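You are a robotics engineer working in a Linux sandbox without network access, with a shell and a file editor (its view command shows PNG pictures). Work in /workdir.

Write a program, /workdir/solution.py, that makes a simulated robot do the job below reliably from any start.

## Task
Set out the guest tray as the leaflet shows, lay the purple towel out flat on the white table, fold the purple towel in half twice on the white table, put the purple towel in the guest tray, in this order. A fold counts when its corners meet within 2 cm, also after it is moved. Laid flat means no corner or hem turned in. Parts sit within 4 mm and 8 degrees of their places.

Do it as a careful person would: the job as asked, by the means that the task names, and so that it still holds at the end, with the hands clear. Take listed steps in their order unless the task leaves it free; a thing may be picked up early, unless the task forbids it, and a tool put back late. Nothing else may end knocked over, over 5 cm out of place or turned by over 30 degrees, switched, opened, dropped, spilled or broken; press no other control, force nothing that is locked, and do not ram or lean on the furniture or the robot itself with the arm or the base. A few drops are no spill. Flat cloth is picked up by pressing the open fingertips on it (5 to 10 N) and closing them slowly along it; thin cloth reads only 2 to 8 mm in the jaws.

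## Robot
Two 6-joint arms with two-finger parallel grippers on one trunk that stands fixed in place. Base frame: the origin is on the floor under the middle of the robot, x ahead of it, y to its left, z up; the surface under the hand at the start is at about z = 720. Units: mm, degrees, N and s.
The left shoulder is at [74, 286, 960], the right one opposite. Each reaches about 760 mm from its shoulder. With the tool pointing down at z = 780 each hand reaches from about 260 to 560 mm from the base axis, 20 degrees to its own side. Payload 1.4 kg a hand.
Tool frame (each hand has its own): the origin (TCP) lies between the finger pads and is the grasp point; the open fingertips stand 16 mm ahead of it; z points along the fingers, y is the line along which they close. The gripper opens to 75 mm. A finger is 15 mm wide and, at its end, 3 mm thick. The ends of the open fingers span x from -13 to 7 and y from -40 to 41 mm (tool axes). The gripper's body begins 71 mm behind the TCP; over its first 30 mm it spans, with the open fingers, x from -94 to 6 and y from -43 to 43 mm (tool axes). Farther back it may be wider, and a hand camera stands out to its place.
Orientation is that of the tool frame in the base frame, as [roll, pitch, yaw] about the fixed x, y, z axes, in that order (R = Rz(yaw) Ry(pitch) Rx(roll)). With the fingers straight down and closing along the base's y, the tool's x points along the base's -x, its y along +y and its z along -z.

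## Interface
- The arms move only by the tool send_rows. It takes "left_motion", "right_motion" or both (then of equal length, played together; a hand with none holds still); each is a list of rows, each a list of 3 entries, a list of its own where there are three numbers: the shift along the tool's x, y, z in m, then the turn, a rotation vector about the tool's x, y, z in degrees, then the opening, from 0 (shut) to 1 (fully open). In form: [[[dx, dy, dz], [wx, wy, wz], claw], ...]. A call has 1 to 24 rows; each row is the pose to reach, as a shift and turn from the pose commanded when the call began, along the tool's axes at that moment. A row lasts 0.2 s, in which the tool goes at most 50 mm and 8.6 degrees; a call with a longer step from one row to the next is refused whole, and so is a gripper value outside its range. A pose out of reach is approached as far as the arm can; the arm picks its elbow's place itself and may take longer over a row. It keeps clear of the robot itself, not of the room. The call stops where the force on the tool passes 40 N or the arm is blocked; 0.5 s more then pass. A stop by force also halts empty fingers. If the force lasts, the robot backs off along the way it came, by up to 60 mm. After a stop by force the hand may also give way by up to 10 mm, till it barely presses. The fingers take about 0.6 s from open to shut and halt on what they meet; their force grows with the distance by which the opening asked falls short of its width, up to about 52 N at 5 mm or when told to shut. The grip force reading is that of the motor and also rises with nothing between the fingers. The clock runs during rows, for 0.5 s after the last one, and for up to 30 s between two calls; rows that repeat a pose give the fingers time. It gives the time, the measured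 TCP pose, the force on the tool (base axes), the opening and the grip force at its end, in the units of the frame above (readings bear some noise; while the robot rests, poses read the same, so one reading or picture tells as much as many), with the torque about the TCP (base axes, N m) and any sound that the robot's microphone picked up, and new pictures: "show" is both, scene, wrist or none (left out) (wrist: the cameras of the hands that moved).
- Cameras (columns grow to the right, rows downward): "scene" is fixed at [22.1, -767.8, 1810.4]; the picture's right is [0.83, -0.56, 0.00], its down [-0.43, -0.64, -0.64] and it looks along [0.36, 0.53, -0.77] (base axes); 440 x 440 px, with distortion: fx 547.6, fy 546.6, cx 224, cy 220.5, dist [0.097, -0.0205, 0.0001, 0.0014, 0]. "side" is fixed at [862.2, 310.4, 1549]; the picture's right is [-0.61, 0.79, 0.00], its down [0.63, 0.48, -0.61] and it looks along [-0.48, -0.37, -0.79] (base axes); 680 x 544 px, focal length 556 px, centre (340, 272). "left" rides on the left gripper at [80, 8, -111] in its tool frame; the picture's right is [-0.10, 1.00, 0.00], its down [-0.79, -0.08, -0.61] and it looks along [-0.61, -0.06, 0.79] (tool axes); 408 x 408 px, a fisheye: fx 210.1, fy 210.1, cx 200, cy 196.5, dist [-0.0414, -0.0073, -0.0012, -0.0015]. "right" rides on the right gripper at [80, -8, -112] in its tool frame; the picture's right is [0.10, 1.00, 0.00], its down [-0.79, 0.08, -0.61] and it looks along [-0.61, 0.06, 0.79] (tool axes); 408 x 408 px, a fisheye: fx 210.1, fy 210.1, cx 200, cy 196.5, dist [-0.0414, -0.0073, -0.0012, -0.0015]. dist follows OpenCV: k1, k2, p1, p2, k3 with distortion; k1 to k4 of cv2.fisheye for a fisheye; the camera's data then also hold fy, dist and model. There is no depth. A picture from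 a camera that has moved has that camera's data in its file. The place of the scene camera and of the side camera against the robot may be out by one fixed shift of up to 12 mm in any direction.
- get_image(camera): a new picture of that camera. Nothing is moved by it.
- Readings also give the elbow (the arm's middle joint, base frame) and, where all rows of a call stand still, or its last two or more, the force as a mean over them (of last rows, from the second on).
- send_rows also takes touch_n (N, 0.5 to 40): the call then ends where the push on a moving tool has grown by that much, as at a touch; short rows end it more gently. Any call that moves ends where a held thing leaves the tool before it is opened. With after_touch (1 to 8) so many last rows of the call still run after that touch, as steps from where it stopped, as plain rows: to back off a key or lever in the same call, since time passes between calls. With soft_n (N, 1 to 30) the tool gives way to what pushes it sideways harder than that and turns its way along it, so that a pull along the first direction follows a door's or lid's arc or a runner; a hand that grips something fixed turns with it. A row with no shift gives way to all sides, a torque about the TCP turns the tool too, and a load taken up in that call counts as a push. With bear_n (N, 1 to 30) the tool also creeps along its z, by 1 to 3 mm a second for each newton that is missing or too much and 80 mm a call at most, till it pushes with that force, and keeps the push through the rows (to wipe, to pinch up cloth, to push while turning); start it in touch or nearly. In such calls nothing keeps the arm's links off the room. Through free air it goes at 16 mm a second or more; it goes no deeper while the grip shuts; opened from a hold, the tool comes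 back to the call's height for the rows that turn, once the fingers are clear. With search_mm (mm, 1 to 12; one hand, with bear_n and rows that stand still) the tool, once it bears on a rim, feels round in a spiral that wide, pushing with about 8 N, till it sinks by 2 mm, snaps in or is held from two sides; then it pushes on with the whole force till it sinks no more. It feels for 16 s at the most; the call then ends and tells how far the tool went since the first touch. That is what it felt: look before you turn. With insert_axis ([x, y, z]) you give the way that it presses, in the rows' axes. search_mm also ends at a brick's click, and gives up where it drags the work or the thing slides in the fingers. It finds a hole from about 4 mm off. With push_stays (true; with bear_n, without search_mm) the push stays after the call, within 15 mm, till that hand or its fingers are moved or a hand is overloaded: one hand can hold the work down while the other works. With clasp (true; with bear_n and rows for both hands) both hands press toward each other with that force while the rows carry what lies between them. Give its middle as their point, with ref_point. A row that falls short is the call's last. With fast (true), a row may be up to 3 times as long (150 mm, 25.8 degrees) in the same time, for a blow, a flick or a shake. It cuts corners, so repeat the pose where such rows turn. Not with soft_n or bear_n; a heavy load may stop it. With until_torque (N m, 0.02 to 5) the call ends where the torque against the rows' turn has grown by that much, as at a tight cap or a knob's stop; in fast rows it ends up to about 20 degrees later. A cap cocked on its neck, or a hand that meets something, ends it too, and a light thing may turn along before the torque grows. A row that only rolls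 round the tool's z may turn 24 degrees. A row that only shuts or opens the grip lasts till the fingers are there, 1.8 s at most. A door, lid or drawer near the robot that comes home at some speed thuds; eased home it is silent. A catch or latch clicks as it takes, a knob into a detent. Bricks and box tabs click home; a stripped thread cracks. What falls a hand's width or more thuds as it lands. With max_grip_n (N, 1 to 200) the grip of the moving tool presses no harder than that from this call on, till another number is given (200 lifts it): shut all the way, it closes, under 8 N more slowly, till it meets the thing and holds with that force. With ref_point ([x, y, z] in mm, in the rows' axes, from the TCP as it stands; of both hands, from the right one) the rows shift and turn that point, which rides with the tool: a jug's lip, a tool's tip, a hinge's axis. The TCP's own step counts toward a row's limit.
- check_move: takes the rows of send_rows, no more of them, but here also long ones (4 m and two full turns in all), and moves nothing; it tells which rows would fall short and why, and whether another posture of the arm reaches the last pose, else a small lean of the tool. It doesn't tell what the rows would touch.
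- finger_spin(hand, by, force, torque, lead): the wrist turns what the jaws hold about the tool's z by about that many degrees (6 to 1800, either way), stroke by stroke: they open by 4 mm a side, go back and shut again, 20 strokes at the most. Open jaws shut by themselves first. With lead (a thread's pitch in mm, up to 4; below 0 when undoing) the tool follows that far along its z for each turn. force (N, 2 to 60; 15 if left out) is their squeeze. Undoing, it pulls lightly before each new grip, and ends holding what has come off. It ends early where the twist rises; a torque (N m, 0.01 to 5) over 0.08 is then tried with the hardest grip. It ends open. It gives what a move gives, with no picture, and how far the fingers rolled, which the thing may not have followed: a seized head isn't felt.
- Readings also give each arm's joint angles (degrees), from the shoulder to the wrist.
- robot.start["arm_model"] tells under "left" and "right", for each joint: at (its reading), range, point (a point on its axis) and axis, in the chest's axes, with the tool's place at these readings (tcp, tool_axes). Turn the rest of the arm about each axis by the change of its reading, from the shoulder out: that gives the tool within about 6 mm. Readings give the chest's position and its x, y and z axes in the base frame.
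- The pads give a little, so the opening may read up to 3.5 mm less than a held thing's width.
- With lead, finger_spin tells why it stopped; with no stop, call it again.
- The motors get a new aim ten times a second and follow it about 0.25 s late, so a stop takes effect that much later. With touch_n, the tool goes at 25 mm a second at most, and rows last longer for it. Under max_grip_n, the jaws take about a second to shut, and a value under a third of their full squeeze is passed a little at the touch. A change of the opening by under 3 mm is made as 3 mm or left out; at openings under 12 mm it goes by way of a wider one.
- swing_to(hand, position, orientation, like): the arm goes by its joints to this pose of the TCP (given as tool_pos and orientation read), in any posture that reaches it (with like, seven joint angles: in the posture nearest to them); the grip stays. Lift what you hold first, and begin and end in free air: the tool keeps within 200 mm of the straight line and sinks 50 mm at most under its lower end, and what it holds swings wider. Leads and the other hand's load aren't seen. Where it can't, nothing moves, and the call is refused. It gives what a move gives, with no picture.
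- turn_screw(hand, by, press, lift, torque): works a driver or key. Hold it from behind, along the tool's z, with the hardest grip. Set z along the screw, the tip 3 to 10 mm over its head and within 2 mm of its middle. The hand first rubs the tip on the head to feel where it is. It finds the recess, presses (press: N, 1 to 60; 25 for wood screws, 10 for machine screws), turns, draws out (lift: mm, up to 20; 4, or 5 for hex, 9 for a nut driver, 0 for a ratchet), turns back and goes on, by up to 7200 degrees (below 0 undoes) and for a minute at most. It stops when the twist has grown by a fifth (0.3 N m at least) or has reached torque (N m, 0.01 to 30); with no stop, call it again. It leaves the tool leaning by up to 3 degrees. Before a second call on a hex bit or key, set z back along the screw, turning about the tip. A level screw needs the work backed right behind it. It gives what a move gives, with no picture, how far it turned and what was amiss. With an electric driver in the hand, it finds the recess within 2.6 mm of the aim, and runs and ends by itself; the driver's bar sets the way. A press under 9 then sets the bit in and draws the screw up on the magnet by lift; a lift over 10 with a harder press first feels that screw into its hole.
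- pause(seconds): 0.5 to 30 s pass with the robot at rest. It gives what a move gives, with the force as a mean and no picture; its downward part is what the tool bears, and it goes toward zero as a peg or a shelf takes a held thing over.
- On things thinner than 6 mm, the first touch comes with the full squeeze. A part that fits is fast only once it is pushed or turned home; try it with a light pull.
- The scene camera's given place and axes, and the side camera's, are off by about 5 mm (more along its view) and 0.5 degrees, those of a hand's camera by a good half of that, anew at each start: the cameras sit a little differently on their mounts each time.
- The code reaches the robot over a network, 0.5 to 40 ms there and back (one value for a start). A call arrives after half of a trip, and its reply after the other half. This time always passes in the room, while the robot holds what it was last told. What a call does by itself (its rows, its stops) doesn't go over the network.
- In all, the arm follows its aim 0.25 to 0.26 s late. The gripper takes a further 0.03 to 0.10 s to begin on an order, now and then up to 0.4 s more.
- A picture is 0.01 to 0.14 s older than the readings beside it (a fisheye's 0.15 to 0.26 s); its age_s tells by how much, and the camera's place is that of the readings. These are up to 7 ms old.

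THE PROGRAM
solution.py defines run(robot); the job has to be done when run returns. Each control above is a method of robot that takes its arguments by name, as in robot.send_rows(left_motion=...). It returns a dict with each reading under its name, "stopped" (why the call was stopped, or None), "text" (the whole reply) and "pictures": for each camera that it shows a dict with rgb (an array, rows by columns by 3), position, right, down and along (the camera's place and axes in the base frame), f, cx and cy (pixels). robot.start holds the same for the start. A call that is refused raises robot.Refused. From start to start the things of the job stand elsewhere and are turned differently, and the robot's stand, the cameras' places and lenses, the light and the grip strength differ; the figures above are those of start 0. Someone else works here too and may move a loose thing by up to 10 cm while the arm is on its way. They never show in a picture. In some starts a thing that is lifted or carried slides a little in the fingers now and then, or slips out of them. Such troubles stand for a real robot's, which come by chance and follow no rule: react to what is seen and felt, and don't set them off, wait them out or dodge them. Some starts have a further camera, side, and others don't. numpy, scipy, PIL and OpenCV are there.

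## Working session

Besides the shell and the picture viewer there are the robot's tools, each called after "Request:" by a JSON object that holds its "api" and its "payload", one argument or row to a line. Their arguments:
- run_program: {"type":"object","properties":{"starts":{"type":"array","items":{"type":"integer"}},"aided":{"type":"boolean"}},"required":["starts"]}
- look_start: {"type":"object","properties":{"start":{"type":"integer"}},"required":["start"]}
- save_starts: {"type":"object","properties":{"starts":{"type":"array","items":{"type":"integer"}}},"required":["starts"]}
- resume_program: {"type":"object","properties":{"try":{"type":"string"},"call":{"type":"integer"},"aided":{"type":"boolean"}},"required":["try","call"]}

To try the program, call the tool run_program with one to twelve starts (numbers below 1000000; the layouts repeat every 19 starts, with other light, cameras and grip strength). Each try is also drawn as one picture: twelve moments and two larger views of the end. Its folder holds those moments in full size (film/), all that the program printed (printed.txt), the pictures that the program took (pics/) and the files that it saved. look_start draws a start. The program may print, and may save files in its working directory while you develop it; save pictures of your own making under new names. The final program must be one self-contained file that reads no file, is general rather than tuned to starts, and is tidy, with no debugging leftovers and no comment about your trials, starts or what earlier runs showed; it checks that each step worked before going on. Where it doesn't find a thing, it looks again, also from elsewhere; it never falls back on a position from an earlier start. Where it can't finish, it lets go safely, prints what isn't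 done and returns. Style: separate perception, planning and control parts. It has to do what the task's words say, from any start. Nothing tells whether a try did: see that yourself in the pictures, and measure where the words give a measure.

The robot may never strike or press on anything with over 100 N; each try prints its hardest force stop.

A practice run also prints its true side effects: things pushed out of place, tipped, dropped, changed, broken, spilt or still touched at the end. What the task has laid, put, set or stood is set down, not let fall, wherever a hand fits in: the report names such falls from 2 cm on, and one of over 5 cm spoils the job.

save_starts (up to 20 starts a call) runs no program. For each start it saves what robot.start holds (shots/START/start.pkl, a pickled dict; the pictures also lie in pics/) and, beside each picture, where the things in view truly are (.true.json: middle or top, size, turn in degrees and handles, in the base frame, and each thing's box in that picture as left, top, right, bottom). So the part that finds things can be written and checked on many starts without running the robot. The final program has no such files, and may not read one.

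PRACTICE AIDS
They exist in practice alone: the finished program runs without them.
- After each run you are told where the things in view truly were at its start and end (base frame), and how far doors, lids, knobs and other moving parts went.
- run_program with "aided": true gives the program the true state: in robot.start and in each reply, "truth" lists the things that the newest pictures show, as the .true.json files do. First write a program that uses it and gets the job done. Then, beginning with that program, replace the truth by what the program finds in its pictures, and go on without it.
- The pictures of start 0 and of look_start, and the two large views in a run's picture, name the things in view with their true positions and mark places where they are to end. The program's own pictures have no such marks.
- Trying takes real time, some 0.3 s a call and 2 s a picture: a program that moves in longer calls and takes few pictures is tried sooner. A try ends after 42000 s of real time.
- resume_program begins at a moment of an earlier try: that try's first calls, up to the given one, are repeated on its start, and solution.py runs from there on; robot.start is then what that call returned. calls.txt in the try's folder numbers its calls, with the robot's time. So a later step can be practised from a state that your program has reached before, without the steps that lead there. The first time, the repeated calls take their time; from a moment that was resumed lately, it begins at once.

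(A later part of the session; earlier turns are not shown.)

```bash
cd /workdir && cat src/g_kinematics.py src/h_plan.py src/j_control.py src/k_scene.py exp/dev.py exp/e15.py
```

```text
# =============================================================================
# The arm's model: kinematics, and how far the true hand is from the read one
# =============================================================================


def read_pose(readings, side):
    axes = Rotation.from_euler("xyz", readings[side + "_orientation"], degrees=True).as_matrix()
    return Pose(readings[side + "_tool_pos"], axes)


class ArmModel:
    """An arm's chain with its errors: joint offsets, sag under its weight, and shifts at the base and the hand."""

    SPREAD = np.r_[[5.0], [3.0] * 5, [0.7] * 3, [15.0] * 3, [4.0] * 3, [1.0] * 3]
    USUAL = np.r_[np.zeros(6), 1.0, -1.3, 1.3, np.zeros(9)]
    UNEXPLAINED = np.diag(vec(0.6, 0.6, 0.6, 0.12, 0.12, 0.12) ** 2)
    FRICTION_LAG = vec(0.16, 0.43, 0.33, 0.16, 0.2, 0.27)
    # The readings are unreliable near a straight elbow and near the stop of the wrist's pitch.
    KEEP_OFF = np.array([[0, 0], [0, 0], [39, 0], [0, -6], [0, 0], [0, 0]])
    STIFFNESS = vec(80.0, 70.0, 80.0, 22.0, 16.0, 16.0)

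    def __init__(self, start, side):
        model = start["arm_model"][side]
        self.moving = [i for i, axis in enumerate(model["axis"]) if norm(axis) > 0.5]
        self.zero = np.array(model["at"])[self.moving]
        self.limits = np.array(model["range"])[self.moving] + self.KEEP_OFF
        self.points = np.array(model["point"])[self.moving]
        self.axes = np.array([unit(model["axis"][i]) for i in self.moving])
        self.chest = Pose(start["chest position"], np.array(start["chest axes"]).T)
        self.tool = Pose(model["tcp"], Rotation.from_matrix(np.array(model["tool_axes"]).T).as_matrix())
        self.errors = self.USUAL.copy()
        self.sightings = []

    @property
    def base(self):
        return self.chest.outward(self.points[0])

    def chain(self, joints):
        """The read pose of the hand, and a point on each joint's axis with that axis."""
        frame, points, axes = self.chest, [], []
        for point, axis, angle in zip(self.points, self.axes, joints - self.zero):
            points.append(frame.outward(point))
            axes.append(frame.R @ axis)
            rotation = turn(axis * angle)
            frame = frame @ Pose(point - rotation @ point, rotation)
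        return frame @ self.tool, np.array(points), np.array(axes)

    def true_chain(self, joints, errors=None):
        errors = self.errors if errors is None else errors
        hand, points, axes = self.chain(joints)
        levers = np.array([points[4], points[4], hand.p]) - points[1:4]
        weight = (axes[1:4, 1] * levers[:, 0] - axes[1:4, 0] * levers[:, 1]) / 300.0
        hand, points, axes = self.chain(joints + errors[:6] + np.r_[0, weight * errors[6:9], 0, 0])
        return hand.shifted(errors[9:12]) @ Pose(errors[12:15], turn(errors[15:])), points + errors[9:12], axes

    def lead(self, joints, slack, press):
        """Degrees by which the aim must be ahead of each joint, against its friction and to press down."""
        hand, points, axes = self.chain(joints)
        torques = -press * np.cross(axes, hand.outward(UP * FINGERTIP) - points)[:, 2] / 1000
        return self.FRICTION_LAG * slack + np.degrees(torques / self.STIFFNESS)

    def solve(self, target, joints, chain=None):
        """Joint angles near the given ones that put the hand at the target; None if there are none."""
        for _ in range(25):
            hand, points, axes = (chain or self.true_chain)(joints)
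            miss = hand.step_to(target)
            if norm(miss) < 0.03:
                return joints
            slopes = np.vstack([np.radians(np.cross(axes, hand.p - points)).T, axes.T])
            step = np.linalg.solve(slopes.T @ slopes + 1e-3 * np.eye(6), slopes.T @ miss)
            joints = joints + step * min(1.0, 25.0 / np.abs(step).max())
        return None

    def room(self, target):
        """Degrees that the tightest joint has left with the hand at the target; negative if out of reach."""
        outward = heading(target.p - self.base)
        sense = self.axes[0, 2]
        rest = self.zero[0] + sense * wrap(outward - heading(self.tool.p - self.points[0]))
        roll = self.zero[5] + np.sign(self.axes[5, 2]) * wrap(
            heading(target.R[:, 1]) - heading(self.tool.R[:, 1]) - sense * (rest - self.zero[0]))
        joints = self.solve(target, vec(rest, 35.0, 90.0, 45.0, 90.0, roll))
        if joints is None:
            return -1.0
        return self.to_stops(joints).min()

    def to_stops(self, joints):
        """Degrees that each joint has left, whether it is where it reads or where it seems to be."""
        both = np.array([joints, joints + self.errors[:6]])
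        return np.minimum(both - self.limits[:, 0], self.limits[:, 1] - both).min(axis=0)

    def joints_of(self, readings, side):
        """Joint angles that agree with the finer reading of the tool's pose."""
        rough = np.array(readings[side + "_joint angles"], float)[self.moving]
        fine = self.solve(read_pose(readings, side), rough, self.chain)
        return rough if fine is None else fine

    def learn(self, joints, mount, camera, information):
        """Takes in one measured camera pose and fits the errors to all that were measured."""
        covariance = 0.5 * np.linalg.inv(information + 1e-5 * np.eye(6)) + self.UNEXPLAINED
        weight = np.linalg.cholesky(np.linalg.inv(covariance)).T

        def miss(errors):
            return (self.true_chain(joints, errors)[0] @ mount).step_to(camera)

        steps = 0.05 * np.eye(len(self.errors))
        for _ in range(3):
            here = miss(self.errors)
            slopes = np.stack([(here - miss(self.errors + step)) / 0.05 for step in steps], axis=1)
            newest = (weight @ slopes, weight @ (here + slopes @ self.errors))
            rows = np.vstack([s[0] for s in self.sightings + [newest]] + [np.diag(1 / self.SPREAD)])
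            sides = np.concatenate([s[1] for s in self.sightings + [newest]] + [self.USUAL / self.SPREAD])
            self.errors = np.linalg.lstsq(rows, sides, rcond=None)[0]
        self.sightings.append(newest)


# =============================================================================
# Planning: hand poses
# =============================================================================


def least_lean(model, pose_at, most=50.0):
    """The pose_at(lean) with the least lean that the arm reaches with room to spare, or else the roomiest."""
    rooms = []
    for lean in np.arange(0.0, most + 1, 5.0):
        rooms.append(model.room(pose_at(lean)))
        if rooms[-1] > 5:
            low, high = max(lean - 5, 0), lean
            while high - low > 1:
                middle = (low + high) / 2
                low, high = (low, middle) if model.room(pose_at(middle)) > 5 else (middle, high)
            return pose_at(high)
    return pose_at(5.0 * np.argmax(rooms))


def leaning_out(model, point, axes, lean):
    """These axes with the fingers swung away from the arm's shoulder."""
    outward = direction(heading(point - model.base))
    return turn(vec(outward[1], -outward[0], 0) * lean) @ axes


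def in_reach(model, point, yaw, lean=0.0):
    """The hand at this point, leaning outward as far as the arm needs."""
    point = np.array(point, float)
    return least_lean(model, lambda more: Pose(point, leaning_out(model, point, hand_axes(yaw, lean), more)))


def on_tips(point, axes):
    return Pose(point - axes[:, 2] * FINGERTIP + UP * 6 * abs(axes[2, 0]), axes)


def tips_at(model, point, yaw, lean=0.0):
    """The hand with its fingertips at this point, leaning outward as far as the arm needs."""
    return least_lean(model, lambda more: on_tips(point, leaning_out(model, point, hand_axes(yaw, lean), more)))


def tips_level_at(model, point, yaw, lean=0.0):
    """The hand with both fingertips at this point's height: it leans only about the line of closing."""
    sense = 1 if abs(wrap(heading(point - model.base) - yaw)) < 90 else -1
    return least_lean(model, lambda more: on_tips(point, hand_axes(yaw, lean + sense * more)), 40.0)


# =============================================================================
# Control: moving the true hands through the world
# =============================================================================

MOST_ROWS = 24
JOINT_STEP = vec(7.5, 7.5, 7.5, 7.5, 7.5, 10.0)


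class Trouble(Exception):
    """A step did not work."""


def in_steps(starts, waypoints, stride, swing, least=1):
    """Poses for one row each, taking several hands together in straight lines through their waypoints."""
    rows = []
    for goals in waypoints:
        steps = [start.step_to(goal) for start, goal in zip(starts, goals)]
        count = max(least, *[math.ceil(max(norm(step[:3]) / stride, norm(step[3:]) / swing)) for step in steps])
        rows += [[start.blend(goal, (k + 1) / count) for start, goal in zip(starts, goals)] for k in range(count)]
        starts = goals
    return rows


class Aim:
    """What an arm is told: the pose as its motors read it, the opening, and how hard the fingertips press down."""

    def __init__(self, pose, opening, press, slack, rows=1):
        self.pose, self.opening, self.press, self.slack, self.rows = pose, opening, press, slack, rows


class Body:
    """The robot's controls, with its latest readings."""

    def __init__(self, robot):
        self.robot = robot
        self.left, self.right = Arm(self, "left"), Arm(self, "right")
        self.take(robot.start)

    def take(self, readings):
        self.readings = readings
        for arm in (self.left, self.right):
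            arm.joints = arm.model.joints_of(readings, arm.side)
            arm.width = float(readings[arm.side + "_gripper_width"])
            arm.force = np.array(readings[arm.side + "_force"], float)

    def send(self, aims, **options):
        """Sends {arm: [aim for each row]}; gives why the call ended early, or None."""
        motions = {}
        for arm, own in aims.items():
            steps = [arm.aim.pose.inverse() @ aim.pose for aim in own]
            motions[arm.side + "_motion"] = [[(step.p / 1000).tolist(), turn_vector(step.R).tolist(),
                                              float(np.clip(aim.opening / FULL_OPENING, 0, 1))]
                                             for step, aim in zip(steps, own)]
        self.take(self.robot.send_rows(**motions, **options))
        ended = self.readings["stopped"] or next((key for key in self.readings if "out of reach" in key), None)
        for arm, own in aims.items():
            arm.aim = own[-1]
            if ended:
                arm.aim = Aim(read_pose(self.readings, arm.side), own[-1].opening, 0.0, np.zeros(6))
        return ended

    def move(self, goals, stride=35.0, swing=7.0, rows=1, dwell=0, opening=None, press=None, **options):
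        """Takes {arm: [waypoints]} together in straight lines, in at least so many rows, while the opening and
        the press change evenly to the given ones. Gives why that ended early, or None."""
        arms = list(goals)
        count = max(len(own) for own in goals.values())
        waypoints = [[own[min(k, len(own) - 1)] for own in goals.values()] for k in range(count)]
        starts = [arm.pose for arm in arms]
        path = in_steps(starts, waypoints, stride, swing)
        if len(path) < rows:
            path = [[start.blend(goal, (k + 1) / rows) for start, goal in zip(starts, waypoints[-1])] for k in range(rows)]
        ramp = np.r_[np.arange(1, len(path) + 1) / len(path), np.ones(dwell)]
        path += [path[-1]] * dwell
        wishes = {}
        for k, arm in enumerate(arms):
            openings = arm.aim.opening + (0 if opening is None else opening - arm.aim.opening) * ramp
            presses = arm.aim.press + (0 if press is None else press - arm.aim.press) * ramp
            wishes[arm] = list(zip([poses[k] for poses in path], openings, presses))
        done, ended = 0, None
        while done < len(path) and not ended:
            aims = {arm: [arm.aim] for arm in arms}
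            for together in zip(*[arm.aims_for(wishes[arm][done:done + MOST_ROWS]) for arm in arms]):
                parts = in_steps([own[-1].pose for own in aims.values()], [[aim.pose for aim in together]], 48.0, 8.4,
                                 min(max(aim.rows for aim in together), 8))
                if len(aims[arms[0]]) + len(parts) > MOST_ROWS + 1:
                    break
                for k, (own, aim) in enumerate(zip(aims.values(), together)):
                    own += [Aim(poses[k], aim.opening, aim.press, aim.slack) for poses in parts]
                done += 1
            ended = self.send({arm: own[1:] for arm, own in aims.items()}, **options)
        return ended

    def settle(self, goals, tolerance=1.0, tries=3, **options):
        """Takes out what the soft joints leave of the way to {arm: pose}."""
        for _ in range(tries):
            off = {arm: [goal] for arm, goal in goals.items() if norm((arm.pose.p - goal.p) * vec(1, 1, 0.5)) > tolerance}
            if off:
                self.move(off, dwell=1, **options)

    def jaws(self, arms, opening, **options):
        """Takes the fingers there with the hands at rest."""
        return self.send({arm: [Aim(arm.aim.pose, opening, arm.aim.press, arm.aim.slack)] for arm in arms}, **options)

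    def pause(self, seconds):
        self.take(self.robot.pause(seconds=seconds))


class Arm:
    """One arm, spoken to in poses of its true hand in the world."""

    def __init__(self, body, side):
        start = body.robot.start
        self.body, self.side = body, side
        self.model = ArmModel(start, side)
        self.given_mount = read_pose(start, side).inverse() @ camera_pose(start["pictures"][side])
        self.mount = self.given_mount
        self.mount_errors = []
        self.joints = self.width = self.force = None
        self.aim = Aim(read_pose(start, side), FULL_OPENING, 0.0, np.zeros(6))

    @property
    def pose(self):
        return self.model.true_chain(self.joints)[0]

    @property
    def tip(self):
        return self.pose.outward(UP * FINGERTIP)

    def aims_for(self, wishes):
        """Aims that take the true hand from where it is through these (pose, opening, press).

        Each joint keeps the lead that its aim has over it now. The lead is changed by what friction
        takes where the joint turns back, and by what the joint gives under the press.
        """
        model, joints, slack = self.model, self.joints, self.aim.slack
        told = model.solve(self.aim.pose, joints, model.chain)
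        lead = np.zeros(6) if told is None else told - joints - model.lead(joints, slack, self.aim.press)
        aims = []
        for pose, opening, press in wishes:
            before, joints = joints, self._joints_for(pose, joints)
            slack = np.clip(slack + (joints - before) / 0.15, -1, 1)
            told = model.chain(joints + lead + model.lead(joints, slack, press))[0]
            aims.append(Aim(told, opening, press, slack, int(np.max(np.abs(joints - before) / JOINT_STEP) + 0.9) or 1))
        return aims

    def _joints_for(self, pose, near):
        """Where the arm is too short for the pose, the hand leans outward till it gets there."""
        outward = direction(heading(pose.p - self.model.base))
        for lean in range(0, 50, 2):
            joints = self.model.solve(Pose(pose.p, turn(vec(outward[1], -outward[0], 0) * lean) @ pose.R), near)
            if joints is not None and self.model.to_stops(joints)[2:4].min() > 1.0:
                return joints
        raise Trouble(f"the {self.side} hand can't reach {np.round(pose.p)}")

    def move(self, *waypoints, **options):
        return self.body.move({self: waypoints}, **options)

    def shift(self, shift, **options):
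        return self.move(self.pose.shifted(shift), **options)

    def settle(self, goal, **options):
        self.body.settle({self: goal}, **options)

    def jaws(self, opening, **options):
        return self.body.jaws([self], opening, **options)

    def picture(self):
        picture = self.body.robot.get_image(camera=self.side)["pictures"][self.side]
        return View(picture, self.pose @ self.mount, self.mount, self.width)

    def learn_mount(self, view):
        errors = measure_mount(view, self.given_mount)
        if errors is not None:
            self.mount_errors.append(errors)
            self.mount = view.mount = self.given_mount.nudged(np.median(self.mount_errors, axis=0))


# =============================================================================
# The job: finding the tray, and teaching each arm where it truly is
# =============================================================================


class Scene:
    """Where the tray and its board are. Every picture that shows the tray refines the model of its arm."""

    def __init__(self, body):
        self.body = body
        self.tray = self.board = None

    def look(self, arm):
        view = arm.picture()
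        fit = fit_tray(view, self.tray, vec(3, 3, 3, 0.6, 0.6, 0.6), (5, 3, 2, 2))
        if fit.share < 0.4 and fit.agreeing < 150 and self._find_moved_tray(view):
            return view
        if fit.agreeing > 45 and fit.share > 0.4:
            view.camera = view.camera.nudged(fit.values)
            arm.model.learn(arm.joints, arm.mount, view.camera, fit.information)
        return view

    def _find_moved_tray(self, view):
        rough = search_tray(view, self.tray.yaw + np.arange(-30.0, 31.0, 5.0))
        if rough is None:
            return False
        fit = fit_tray(view, rough, vec(15, 15, 1, 0.2, 0.2, 4), (10, 7, 5, 3, 2, 2))
        if fit.agreeing < 150 or fit.share < 0.6:
            return False
        tray = view.camera @ view.camera.nudged(fit.values).inverse() @ rough
        self.tray = on_floor(tray.outward(UP * TRAY_TOP), tray.yaw)
        return True

    def sight_tray(self, arm):
        """Teaches an arm that may still be far off; tells whether its picture showed the tray."""
        view = arm.picture()
        arm.learn_mount(view)
        tray = self.tray or search_tray(view)
        if tray is None:
            return False
        for start in (view.camera, match_tray_area(view, tray)):
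            view.camera = start
            for reaches in ((12, 9, 7, 5, 3, 2), (4, 3, 2, 2)):
                fit = fit_tray(view, tray, vec(60, 60, 60, 10, 10, 10), reaches)
                view.camera = view.camera.nudged(fit.values)
            if fit.agreeing > 130 and fit.share > 0.55:
                if self.tray is None:
                    self.tray, self.board = tray, tray @ on_floor(BOARD_MIDDLE)
                arm.model.learn(arm.joints, arm.mount, view.camera, fit.information)
                return True
        return False

    def find_tray(self):
        left, right = self.body.left, self.body.right
        if self.sight_tray(left) or self.sight_tray(right):
            return
        for y in (-200.0, -350.0, -80.0):
            right.move(Pose((380, y, 980), hand_axes()), dwell=2)
            if self.sight_tray(right):
                return
        raise Trouble("the tray isn't found")

    def teach(self, arm, poses):
        seen = 0
        for pose in poses:
            if arm.model.room(pose) > 5:
                arm.move(pose, dwell=2)
                seen += self.sight_tray(arm)
        if seen < 2:
            raise Trouble(f"the {arm.side} hand's camera doesn't show the tray clearly")
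# ---------------------------------------------------------------- development harness
import os, pickle, builtins, traceback
np.set_printoptions(precision=1, suppress=True, linewidth=220)
START = int(os.getcwd().split('start')[-1].split('_')[0]) if 'start' in os.getcwd() else 0
VARIANT = START // 19
_out = open('out.txt', 'w') if 'runs' in os.getcwd() else None
def say(*a): builtins.print(*a, file=_out, flush=True)
def wall():
    open('.t', 'w').write('x'); return os.stat('.t').st_mtime
class Recorder:
    def __init__(s, robot):
        s.robot = robot; s.start = robot.start; s.Refused = robot.Refused; s.truth = {}; s.n = 0; s.t0 = wall(); s.f = open('log.pkl', 'wb'); s.clock = 0
        s.keep('start', {}, robot.start)
    def keep(s, name, kw, res):
        for t in res.get('truth', []): s.truth[t['name']] = t
        s.clock = res.get('clock', s.clock)
        pickle.dump((name, kw, res), s.f); s.f.flush(); return res
    def __getattr__(s, name):
        def call(**kw):
            s.n += 1
            res = s.keep(name, kw, getattr(s.robot, name)(**kw))
            odd = [f'{k}:{str(v)[:70]}' for k, v in res.items() if ('short' in k or 'sound' in k or 'reach' in k) and v]
            if res.get('stopped') or odd: say(f'   #{s.n} t={s.clock}', (res.get('stopped') or '')[:90], odd or '')
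            return res
        return call
    def mark(s, *a): say(f'#{s.n} t={s.clock:.0f} w={wall() - s.t0:.0f}', *a)
    def towel(s, tag='', cam=None):
        if cam: s.get_image(camera=cam)
        t = s.truth['purple towel']; C = np.array(t['own_corners'])
        s.mark('TOWEL', tag, C.astype(int).tolist(), 'sides', np.linalg.norm(C - np.roll(C, -1, 0), axis=1).astype(int), 'top', t['top_z'], 'open', t['lies_open']); return C
REC = []
def fmt(a):
    if isinstance(a, (tuple, list)) and any(isinstance(b, np.ndarray) for b in a): return ' '.join(fmt(b) for b in a) + ' |'
    return str(np.round(a).astype(int).tolist()).replace(' ', '') if isinstance(a, np.ndarray) else str(a).replace(', ', ',')
def trace(*a, truth=False):
    t = REC[0].truth.get('purple towel') if truth else None
    REC[0].mark(*[fmt(b) for b in a], *(['TRUE', fmt(np.array(t['own_corners'])), t['lies_open']] if t else []))
def begin(robot, teach=('left', 'right')):
    rec = Recorder(robot); REC[:] = [rec]; body = Body(rec); scene = Scene(body); L, R = body.left, body.right
    if rec.truth:
        t = rec.truth['bamboo guest tray']['centre']; scene.tray = on_floor(t); scene.board = scene.tray @ on_floor(BOARD_MIDDLE)
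    rec.fake = getattr(type(robot), 'fake', False)
    if rec.fake: scene.sight_tray = lambda arm: True; scene.look = lambda arm: None
    scene.find_tray(); T = scene.tray.p
    def P(x, y, z, *a): return Pose((T[0] + x, T[1] + y, z), hand_axes(*a))
    if 'left' in teach:
        scene.teach(L, [in_reach(L.model, (T[0] + x, T[1] + y, z), yaw, lean) for x, y, z, yaw, lean in ((-20, 150, 890, -70, 10), (70, 130, 860, -20, 15), (20, 110, 900, 50, 0))])
    L.move(Pose((330, max(T[1] + 450, 250), 930), hand_axes(0, 10)))
    if 'right' in teach:
        scene.teach(R, [in_reach(R.model, (T[0] + x, T[1] + y, z), yaw, lean) for x, y, z, yaw, lean in ((0, -120, 930, 0, 10), (0, -60, 880, -60, 0), (20, 0, 880, 30, 20), (-30, 130, 880, 80, 25))])
    rec.mark('taught')
    return rec, body, scene, L, R
def run(robot):
    try: experiment(robot)
    except Exception: say('CRASH', *[l.split(', ', 1)[-1][:150] for l in traceback.format_exc().split('\n')[1:] if l.startswith('  File') or not l.startswith(' ')][-6:]); builtins.print('failed, see out.txt')
#        backR backL opening tail press
TABLEV={2:(10,4,66,10,4),3:(10,4,52,10,0),7:(18,4,66,10,0),9:(18,4,52,10,4),16:(26,10,66,10,4),0:(26,10,52,10,0),5:(10,10,66,-8,0),15:(18,10,66,-8,4),1:(26,4,75,-12,0),12:(18,4,66,10,4),17:(10,4,75,10,0),18:(26,10,58,-8,4)}
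v=TABLEV.get(START%19,(18,4,66,10,4))
TUNE={("on",1):14,("on",2):12,("low",1):14,("low",2):14,"sweep":(22,15),('bite',1):30,('bite',2):42,('outside',1):18,('outside',2):18,'sense':1,'press':v[4],'opening':v[2]*1.,'tail':v[3],'leans':(25,-20),('stripe',1):13,('stripe',-1):-4,
 ('drift',1):8,('drift',2):0,('back',1,1):0,('back',1,-1):0,('back',2,-1):v[0],('back',2,1):v[1]}
def experiment(robot):
    rec,body,scene,L,R=begin(robot)
    w=TowelWork(body,scene)
    if rec.fake:
        C=[np.array(rec.truth['purple towel']['own_corners'])[:,:2]];p=w.place
        def rect(c,hx,hy,h=0,hems=(True,False)): return Outline([np.array(c)+turned(vec(a*hx,b*hy),h) for a,b in((1,-1),(1,1),(-1,1),(-1,-1))],1,hems)
        seq=[Outline(C[0],1,(True,False)),rect((p.near+205,p.middle),205,135),rect((394,p.middle),102,135),rect((432,p.middle+90),102,135,-43),rect(p.turned,135,102,4,(False,True)),rect((392,p.turned[1]),68,102,0,(False,True))]
        if C[0][:2,0].mean()<p.far-30: seq.insert(1,rect((p.far-120,p.middle),120,135))
        globals()['find_towel']=lambda *a:seq.pop(0)
        ClothSight.corner=ClothSight.edge=ClothSight.stripe=lambda *a:None;scene.look=lambda a:a.picture()
    say('variant',v,'yb',w.place.board_side)
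    w.park_right()
    t=w.lay_flat();rec.towel('FLAT')
    t=w.fold_once(t);rec.towel('FOLD1')
    t=w.turn_doubled(t);rec.towel('TURNED')
    t=w.fold_again(t);rec.towel('FOLD2')
    w.carry(t);rec.towel('END','left');0
```

```bash
cd /workdir && cat src/f_towel.py; cat dbg.py t27.py t30.py pics.py
```

```text
# =============================================================================
# Perception: the towel
# =============================================================================

CLOTH_RIM = 2.5
HEM_BAND = 7.5


def left_of(way):
    return vec(-way[1], way[0])


class Line:
    """A line on the table through `point`; `normal` points off the cloth."""

    def __init__(self, point, normal):
        self.point, self.normal = np.array(point[:2], float), unit(normal)

    def beyond(self, point):
        return float((point[:2] - self.point) @ self.normal)

    def moved(self, distance):
        return Line(self.point + self.normal * distance, self.normal)

    def foot(self, point):
        return point[:2] - self.normal * self.beyond(point)

    def meet(self, other):
        return np.linalg.solve([self.normal, other.normal], [self.normal @ self.point, other.normal @ other.point])


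class ClothSight:
    """What a few pictures show of the purple cloth, asked for by places in the world."""

    def __init__(self, *views):
        self.views = views
        self.layers = []
        for view in views:
            purple = np.clip(view.saturation / 0.3 - 0.5, 0, 1) * view.coloured(268, 27, 0.0, 25)
            self.layers.append(np.dstack([purple, view.unknown()]).astype(np.float32))

    def purple(self, places, z):
        """From 0 to 1 at each place, as the nearest camera that sees it has it; nan where none does."""
        points = np.concatenate([places, np.full(places.shape[:-1] + (1,), z)], axis=-1)
        result, nearest = np.full(places.shape[:-1], np.nan), np.full(places.shape[:-1], np.inf)
        for view, layers in zip(self.views, self.layers):
            values = sample(layers, view.project(points))
            distance = np.linalg.norm(points - view.camera.p, axis=-1)
            better = (values[..., 1] < 0.1) & (distance < nearest)
            result[better], nearest[better] = values[..., 0][better], distance[better]
        return result

    def border(self, middle, normal, length, z, reach=20.0, outermost=False):
        """The line near `middle` where the purple ends toward `normal`; None if it isn't seen."""
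        along, offsets = np.arange(-length / 2, length / 2 + 1, 3.0), np.arange(-reach - 10, reach + 4, 0.5)
        side = left_of(normal)
        profiles = self.purple(middle + along[:, None, None] * side + offsets[None, :, None] * normal, z)
        found = []
        for place, profile in zip(along, profiles):
            ends = [k for k in np.flatnonzero((profile[:-1] > 0.5) & (profile[1:] <= 0.5))
                    if 20 <= k < len(offsets) - 6 and (profile[k - 20:k] > 0.5).all() and (profile[k + 1:k + 6] <= 0.5).all()]
            if ends:
                found.append((place, offsets[ends].max() if outermost else min(offsets[ends], key=abs)))
        if len(found) < 5:
            return None
        places, shifts = np.array(found).T
        weights = (np.abs(shifts - np.median(shifts)) < 4 + 0.1 * length) * 1.0
        design = np.c_[np.ones(len(places)), places]
        for scale in (6.0, 3.0, 2.0, 2.0):
            shift, slope = np.linalg.solve(design.T @ (design * weights[:, None]) + np.diag([1e-6, 150.0]),
                                           design.T @ (weights * shifts))
            weights = 1 / (1 + ((shifts - shift - slope * places) / scale) ** 2) ** 2
        if weights.sum() < 3.5:
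            return None
        return Line(middle + normal * (shift + 0.25), normal - slope * side)

    def edge(self, middle, normal, length, z, reach=20.0, hem=False):
        """An outer edge of the cloth. At a hem a white band lies beyond the purple."""
        line = self.border(middle, normal, length, z, reach, outermost=not hem)
        return line and line.moved(HEM_BAND if hem else -CLOTH_RIM)

    def stripe(self, middle, normal, length, z, reach=28.0):
        near = self.border(middle - normal * STRIPE_WIDTH / 2, normal, length, z, reach)
        far = near and self.border(near.point + near.normal * STRIPE_WIDTH, -near.normal, length, z, 7.0)
        return far and Line((near.point + far.point) / 2, near.normal - far.normal)

    def corner(self, guess, way, side, z, reach, hems):
        """The edges that face `way` and `side` and meet near the guess; None unless both are seen."""
        lines = [Line(guess, way), Line(guess, side)]
        for search in (reach, 8.0):
            for k in (1, 0):
                own, other = lines[k], lines[1 - k]
                middle = own.foot(own.meet(other) - other.normal * 45)
                lines[k] = self.edge(middle, own.normal, 66.0, z, search, hems[k])
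                if lines[k] is None:
                    return None
        return lines


class Outline:
    """The towel as it lies: its corners far right, far left, near left and near right, and the area it covers.

    `hems` tells whether the stripes run along its far edge, and whether along its right one.
    """

    def __init__(self, corners, area, hems):
        self.corners, self.area, self.hems = np.array(corners), area, hems
        self.far_right, self.far_left, self.near_left, self.near_right = self.corners
        self.middle = self.corners.mean(axis=0)
        self.ahead = unit(self.far_right + self.far_left - self.near_left - self.near_right)
        self.left = left_of(self.ahead)
        self.half = vec(self.ahead @ (self.far_right + self.far_left - 2 * self.middle),
                        self.left @ (self.far_left + self.near_left - 2 * self.middle)) / 2
        self.lengths = vec(norm(self.far_right - self.near_right), norm(self.far_left - self.near_left))
        self.widths = vec(norm(self.near_left - self.near_right), norm(self.far_left - self.far_right))


def find_towel(sight, z, near_corner, far_corner):
    """The outline of the largest piece of purple cloth between these bounds; None unless it is seen well."""
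    cell = 2.0
    places = np.stack(np.meshgrid(*[np.arange(low, high, cell) for low, high in zip(near_corner, far_corner)],
                                  indexing="ij"), axis=-1)
    purple = sight.purple(places, z)
    cloth = cv2.morphologyEx((purple > 0.5).astype(np.uint8), cv2.MORPH_OPEN, np.ones((3, 3)))
    cloth = ndimage.binary_fill_holes(cv2.morphologyEx(cloth, cv2.MORPH_CLOSE, np.ones((11, 11)), borderValue=0))
    labels, count = ndimage.label(cloth)
    if count == 0:
        return None
    cloth = labels == 1 + np.argmax(np.bincount(labels.ravel())[1:])
    around = ndimage.binary_dilation(cloth, iterations=3) & ~cloth
    if cloth.sum() * cell ** 2 < 12000 or np.isnan(purple[around]).mean() > 0.25:
        return None
    slopes = np.array(np.gradient(cv2.GaussianBlur(np.nan_to_num(purple, nan=1.0), (0, 0), 1.5)))
    across_stripes = np.sum((slopes[0] + 1j * slopes[1])[ndimage.binary_erosion(cloth, iterations=6)] ** 2)
    grain = np.angle(across_stripes, deg=True) / 2
    ahead, hems = direction(wrap(grain, 90.0)), (abs(grain) < 45, abs(grain) >= 45)
    points, corners = places[cloth], []
    for end, flank in ((1, -1), (1, 1), (-1, 1), (-1, -1)):
        way, side = ahead * end, left_of(ahead) * flank
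        rough = points[np.argmax(points @ (way + side))]
        lines = sight.corner(rough, way, side, z, 14.0, hems)
        fine = rough if lines is None else lines[0].meet(lines[1])
        corners.append(fine if norm(fine - rough) < 14 else rough)
    return Outline(corners, cloth.sum() * cell ** 2, hems)
from lib import *
import pickle,glob
from tools_mont import mont
np.set_printoptions(precision=1,suppress=True,linewidth=220)
def logs(run):
    f=open(glob.glob(f'/workdir/runs/{run}/log.pkl')[0],'rb');out=[]
    while True:
        try: out.append(pickle.load(f))
        except Exception: return out
class Done(Exception): pass
class Replay:
    Refused=Done
    def __init__(s,run): s.log=logs(run);s.start=s.log[0][2];s.n=0
    def __getattr__(s,name):
        def call(**kw):
            s.n+=1
            if s.n>=len(s.log) or s.log[s.n][0]!=name: raise Done(f'{s.n} {name}')
            return s.log[s.n][2]
        return call
def draw(view,points=None,sc=2,col=(0,255,255),im=None,px=None):
    if im is None: im=cv2.resize(np.clip(view.rgb[...,::-1],0,255).astype(np.uint8),None,fx=sc,fy=sc,interpolation=cv2.INTER_CUBIC)
    if points is not None: px=view.project(np.array(points))
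    if px is not None:
        for u in px.reshape(-1,2): cv2.circle(im,(int((u[0]+.5)*sc),int((u[1]+.5)*sc)),1,col,-1)
    return im
def views(run):
    """[(n, side, View, true corners, hand pose)] of a run that began with begin()"""
    import os
    fn=f'/workdir/tmp/v_{run}.pkl';log=logs(run)
    rp=Replay(run);body=Body(rp);scene=Scene(body);truth={}
    def tr(res):
        for t in res.get('truth',[]): truth[t['name']]=t
    tr(log[0][2])
    if os.path.exists(fn): saved=pickle.load(open(fn,'rb'))
    else:
        if truth: scene.tray=on_floor(truth['bamboo guest tray']['centre']);scene.board=scene.tray@on_floor(BOARD_MIDDLE)
        for n,(name,kw,res) in enumerate(log[:17]):
            if name=='get_image' and kw['camera'] in('left','right'):
                rp.n=n-1;scene.sight_tray(getattr(body,kw['camera']))
            elif n and 'clock' in res and 'left_tool_pos' in res: body.take(res)
        saved={a.side:(a.model.errors,a.mount.p,a.mount.R) for a in(body.left,body.right)};pickle.dump(saved,open(fn,'wb'))
    for a in(body.left,body.right): a.model.errors=saved[a.side][0];a.mount=Pose(*saved[a.side][1:])
    out=[]
    for n,(name,kw,res) in enumerate(log):
        tr(res)
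        if 'left_joint angles' in res and name!='get_image': body.take(res)
        if n>8 and name=='get_image' and kw['camera'] in('left','right'):
            a=getattr(body,kw['camera']);rp.n=n-1
            out.append((n,a.side,a.picture(),np.array(truth['purple towel']['own_corners']) if truth else None,a.pose))
    return out
def topdown(v,x0,x1,y0,y1,z=724,res=1.0):
    X,Y=np.meshgrid(np.arange(x1,x0,-res),np.arange(y1,y0,-res),indexing='ij');px=v.project(np.stack([X,Y,X*0+z],-1))
    im=np.clip(sample(v.rgb,px),0,255)*(0.3+0.7*v.shows(px))[...,None]
    return np.ascontiguousarray(im[...,::-1].astype(np.uint8)),(lambda p:(int((y1-p[1])/res),int((x1-p[0])/res)))
from dbg import *
import sys,re,glob
run,tag=sys.argv[1],sys.argv[2];ims=[];lab=[]
box=list(map(float,sys.argv[3].split(','))) if len(sys.argv)>3 else (150,170)
for f in sorted(glob.glob(f'runs/{run}_start*/out.txt')):
    r=f.split('/')[1];m=[l for l in open(f) if 'TOWEL '+tag in l]
    if not m: continue
    N=int(m[0].split()[0][1:]);n,side,v,C,P=[x for x in views(r) if x[0]<=N and x[1]=='left'][-1]
    mask=ClothSight(v).layers[0][...,0]>.5;rr,cc=np.nonzero(mask);c=np.median(v.on_plane(np.c_[cc,rr],730),axis=0)
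    im,px=topdown(v,c[0]-box[0],c[0]+box[0],c[1]-box[1],c[1]+box[1],730)
    for k,p in enumerate(C): cv2.circle(im,px(p),3,[(0,0,255),(0,255,255),(0,255,0),(255,255,0)][k],1)
    ims.append(im);lab.append(r[9:])
mont(ims,'tmp/a.png',4,1.1,lab)
import re,sys,numpy as np,glob
run=sys.argv[1]
for f in sorted(glob.glob(f'runs/{run}_start*/out.txt')):
    out=[f.split('start')[1][:-8]];pulls=0;odd=0
    for l in open(f):
        if l.startswith('variant'): out.append(l[8:].split('yb')[0].replace(' ',''))
        pulls+='drawn' in l
        if l.startswith('   #') and 'left the tool' not in l: odd+=1
        if 'CRASH' in l: out.append('CRASH '+l.strip()[-70:])
        m=re.search(r'TOWEL (\w+) (\[\[.*?\]\]).*top (\S+) open (\S+)',l)
        if m:
            C=np.array(eval(m[2]));s=lambda d:str(d.tolist()).replace(' ','')
            if m[1]=='FLAT': out.append(f'FLAT p{pulls} {int(np.linalg.norm(C[0]-C[3]))},{int(np.linalg.norm(C[1]-C[2]))}')
            elif m[1] in('FOLD1','TURNED'): out.append(f'{m[1]} {s(C[3]-C[0])}{s(C[2]-C[1])} w{int(np.linalg.norm(C[0]-C[1]))} t{m[3][:3]}'+(f' h{np.degrees(np.arctan2(*(C[1]-C[0])[1::-1])):.0f}' if m[1]=='TURNED' else ''))
            elif m[1] in('FOLD2','END'): out.append(f'{m[1]} {s(C-C[np.argmin(C[:,2])])} max {max(np.linalg.norm((a-b)[:2]) for a in C for b in C):.0f} t{m[3][:3]} o{m[4]}')
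    print(*out,f'odd {odd}' if odd else '')
import sys
from dbg import *
# pics.py run from to cams cols scale
run,a,b,cams,cols,sc=sys.argv[1],int(sys.argv[2]),int(sys.argv[3]),sys.argv[4].split(','),int(sys.argv[5]),float(sys.argv[6]);ims=[];lab=[]
for r in run.split(','):
  for n,(name,kw,res) in enumerate(logs(r)):
    for c,p in res.get('pictures',{}).items():
        if a<=n<=b and c in cams:
            im=np.asarray(p['rgb'])[...,::-1]
            im=im[:290] if c in('left','right') else cv2.resize(im,(408,int(408*im.shape[0]/im.shape[1])),interpolation=cv2.INTER_AREA)
            ims.append(np.ascontiguousarray((255*(im/255.)**.75).astype(np.uint8)));lab.append(f'{r[9:]} {n}{c[0]}')
mont(ims,'tmp/a.png',cols,sc,lab)
```

```bash
cd /workdir && python t30.py 018 && python t27.py 018 FOLD2 && cp tmp/a.png tmp/b.png && python t27.py 018 END
```

```text
0 (26,10,52,10,0) FLAT p1 413,410 FOLD1 [14,7,15][-1,6,6] w268 t739 TURNED [5,-14,15][6,0,6] w270 t739 h-2 FOLD2 [[-32,15,27],[0,0,0],[6,0,6],[-16,0,12]] max 41 t758 o0.3 END [[-39,-111,16],[0,0,0],[-36,-103,0],[-58,-96,4]] max 118 t794 o0.25 
1 (26,4,75,-12,0) FLAT p3 410,413 FOLD1 [9,5,13][-2,0,7] w272 t737 TURNED [5,-7,13][1,2,7] w272 t737 h7 FOLD2 [[-14,13,26],[0,0,0],[3,3,6],[5,6,15]] max 20 t763 o0.27 END [[14,-210,14],[0,0,0],[15,-6,0],[41,-214,14]] max 218 t792 o0.28 
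12 (18,4,66,10,4) FLAT p2 405,416 FOLD1 [7,6,14][-2,-2,6] w272 t739 TURNED [6,-6,14][0,2,6] w272 t739 h5 FOLD2 [[-7,5,29],[0,0,0],[1,1,5],[19,7,9]] max 26 t759 o0.27 END [[-13,-8,25],[0,0,0],[0,-13,1],[-13,-24,24]] max 27 t791 o0.25 
15 (18,10,66,-8,4) FLAT p2 411,414 FOLD1 [14,7,15][0,4,6] w270 t739 TURNED [7,-14,15][5,1,6] w271 t739 h2 FOLD2 [[-9,19,30],[0,0,0],[5,0,6],[7,3,12]] max 24 t756 o0.27 END [[32,-6,42],[0,0,0],[5,-23,16],[23,-32,34]] max 39 t794 o0.25 
16 (26,10,66,10,4) FLAT p3 414,413 FOLD1 [0,2,13][-7,3,6] w270 t738 TURNED [2,1,13][3,6,6] w270 t738 h4 FOLD2 [[-16,6,28],[0,0,0],[4,7,5],[4,9,11]] max 20 t764 o0.27 END [[5,6,26],[0,0,0],[9,-9,9],[10,-12,20]] max 19 t779 o0.25 
17 (10,4,75,10,0) FLAT p2 409,417 FOLD1 [16,11,15][2,4,5] w271 t739 TURNED [12,-15,15][4,-2,5] w273 t739 h1 FOLD2 [[-2,27,26],[0,0,0],[6,-2,5],[10,5,13]] max 30 t757 o0.28 END [[25,3,34],[0,0,0],[2,-18,26],[7,-16,34]] max 31 t789 o0.26 
18 (26,10,58,-8,4) FLAT p3 412,413 FOLD1 [6,5,16][-3,3,5] w272 t740 TURNED [0,-5,13][4,4,5] w264 t737 h8 FOLD2 [[-24,5,28],[0,0,0],[4,4,5],[3,7,16]] max 28 t759 o0.27 END [[-8,-33,10],[0,0,0],[11,-33,0],[-15,-37,0]] max 40 t782 o0.26 
2 (10,4,66,10,4) FLAT p2 408,412 FOLD1 [4,3,15][-5,7,7] w269 t739 TURNED [3,-5,15][7,5,7] w270 t739 h1 FOLD2 [[-19,17,38],[0,0,0],[7,4,6],[6,17,17]] max 29 t761 o0.26 END [[6,4,28],[0,0,0],[7,-8,7],[13,-7,16]] max 15 t776 o0.25 
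3 (10,4,52,10,0) CRASH nts_for <run_path>.Trouble: the left hand can't reach [652.  -1. 734.] 
5 (10,10,66,-8,0) FLAT p2 409,416 FOLD1 [5,5,15][1,7,5] w270 t740 TURNED [5,-5,15][7,0,5] w270 t740 h4 FOLD2 [[-15,28,34],[0,0,0],[7,-1,5],[5,13,14]] max 36 t757 o0.28 END [[-6,11,28],[0,0,0],[-16,-7,2],[-11,-6,15]] max 21 t781 o0.27 
7 (18,4,66,10,0) FLAT p3 412,413 FOLD1 [2,5,15][-2,7,5] w270 t740 TURNED [6,-1,15][5,3,5] w272 t740 h7 FOLD2 [[-11,9,31],[0,0,0],[6,3,5],[7,5,13]] max 18 t762 o0.27 END [[10,-11,23],[0,0,0],[13,-20,2],[2,-20,11]] max 24 t791 o0.25 
9 (18,4,52,10,4) FLAT p2 409,411 FOLD1 [5,7,14][-2,5,5] w269 t738 TURNED [7,-6,14][5,2,5] w273 t738 h2 FOLD2 [[-7,18,28],[0,0,0],[6,2,5],[9,5,13]] max 21 t760 o0.27 END [[-5,-6,31],[0,0,0],[-24,-10,8],[-11,-21,19]] max 26 t778 o0.27 
```

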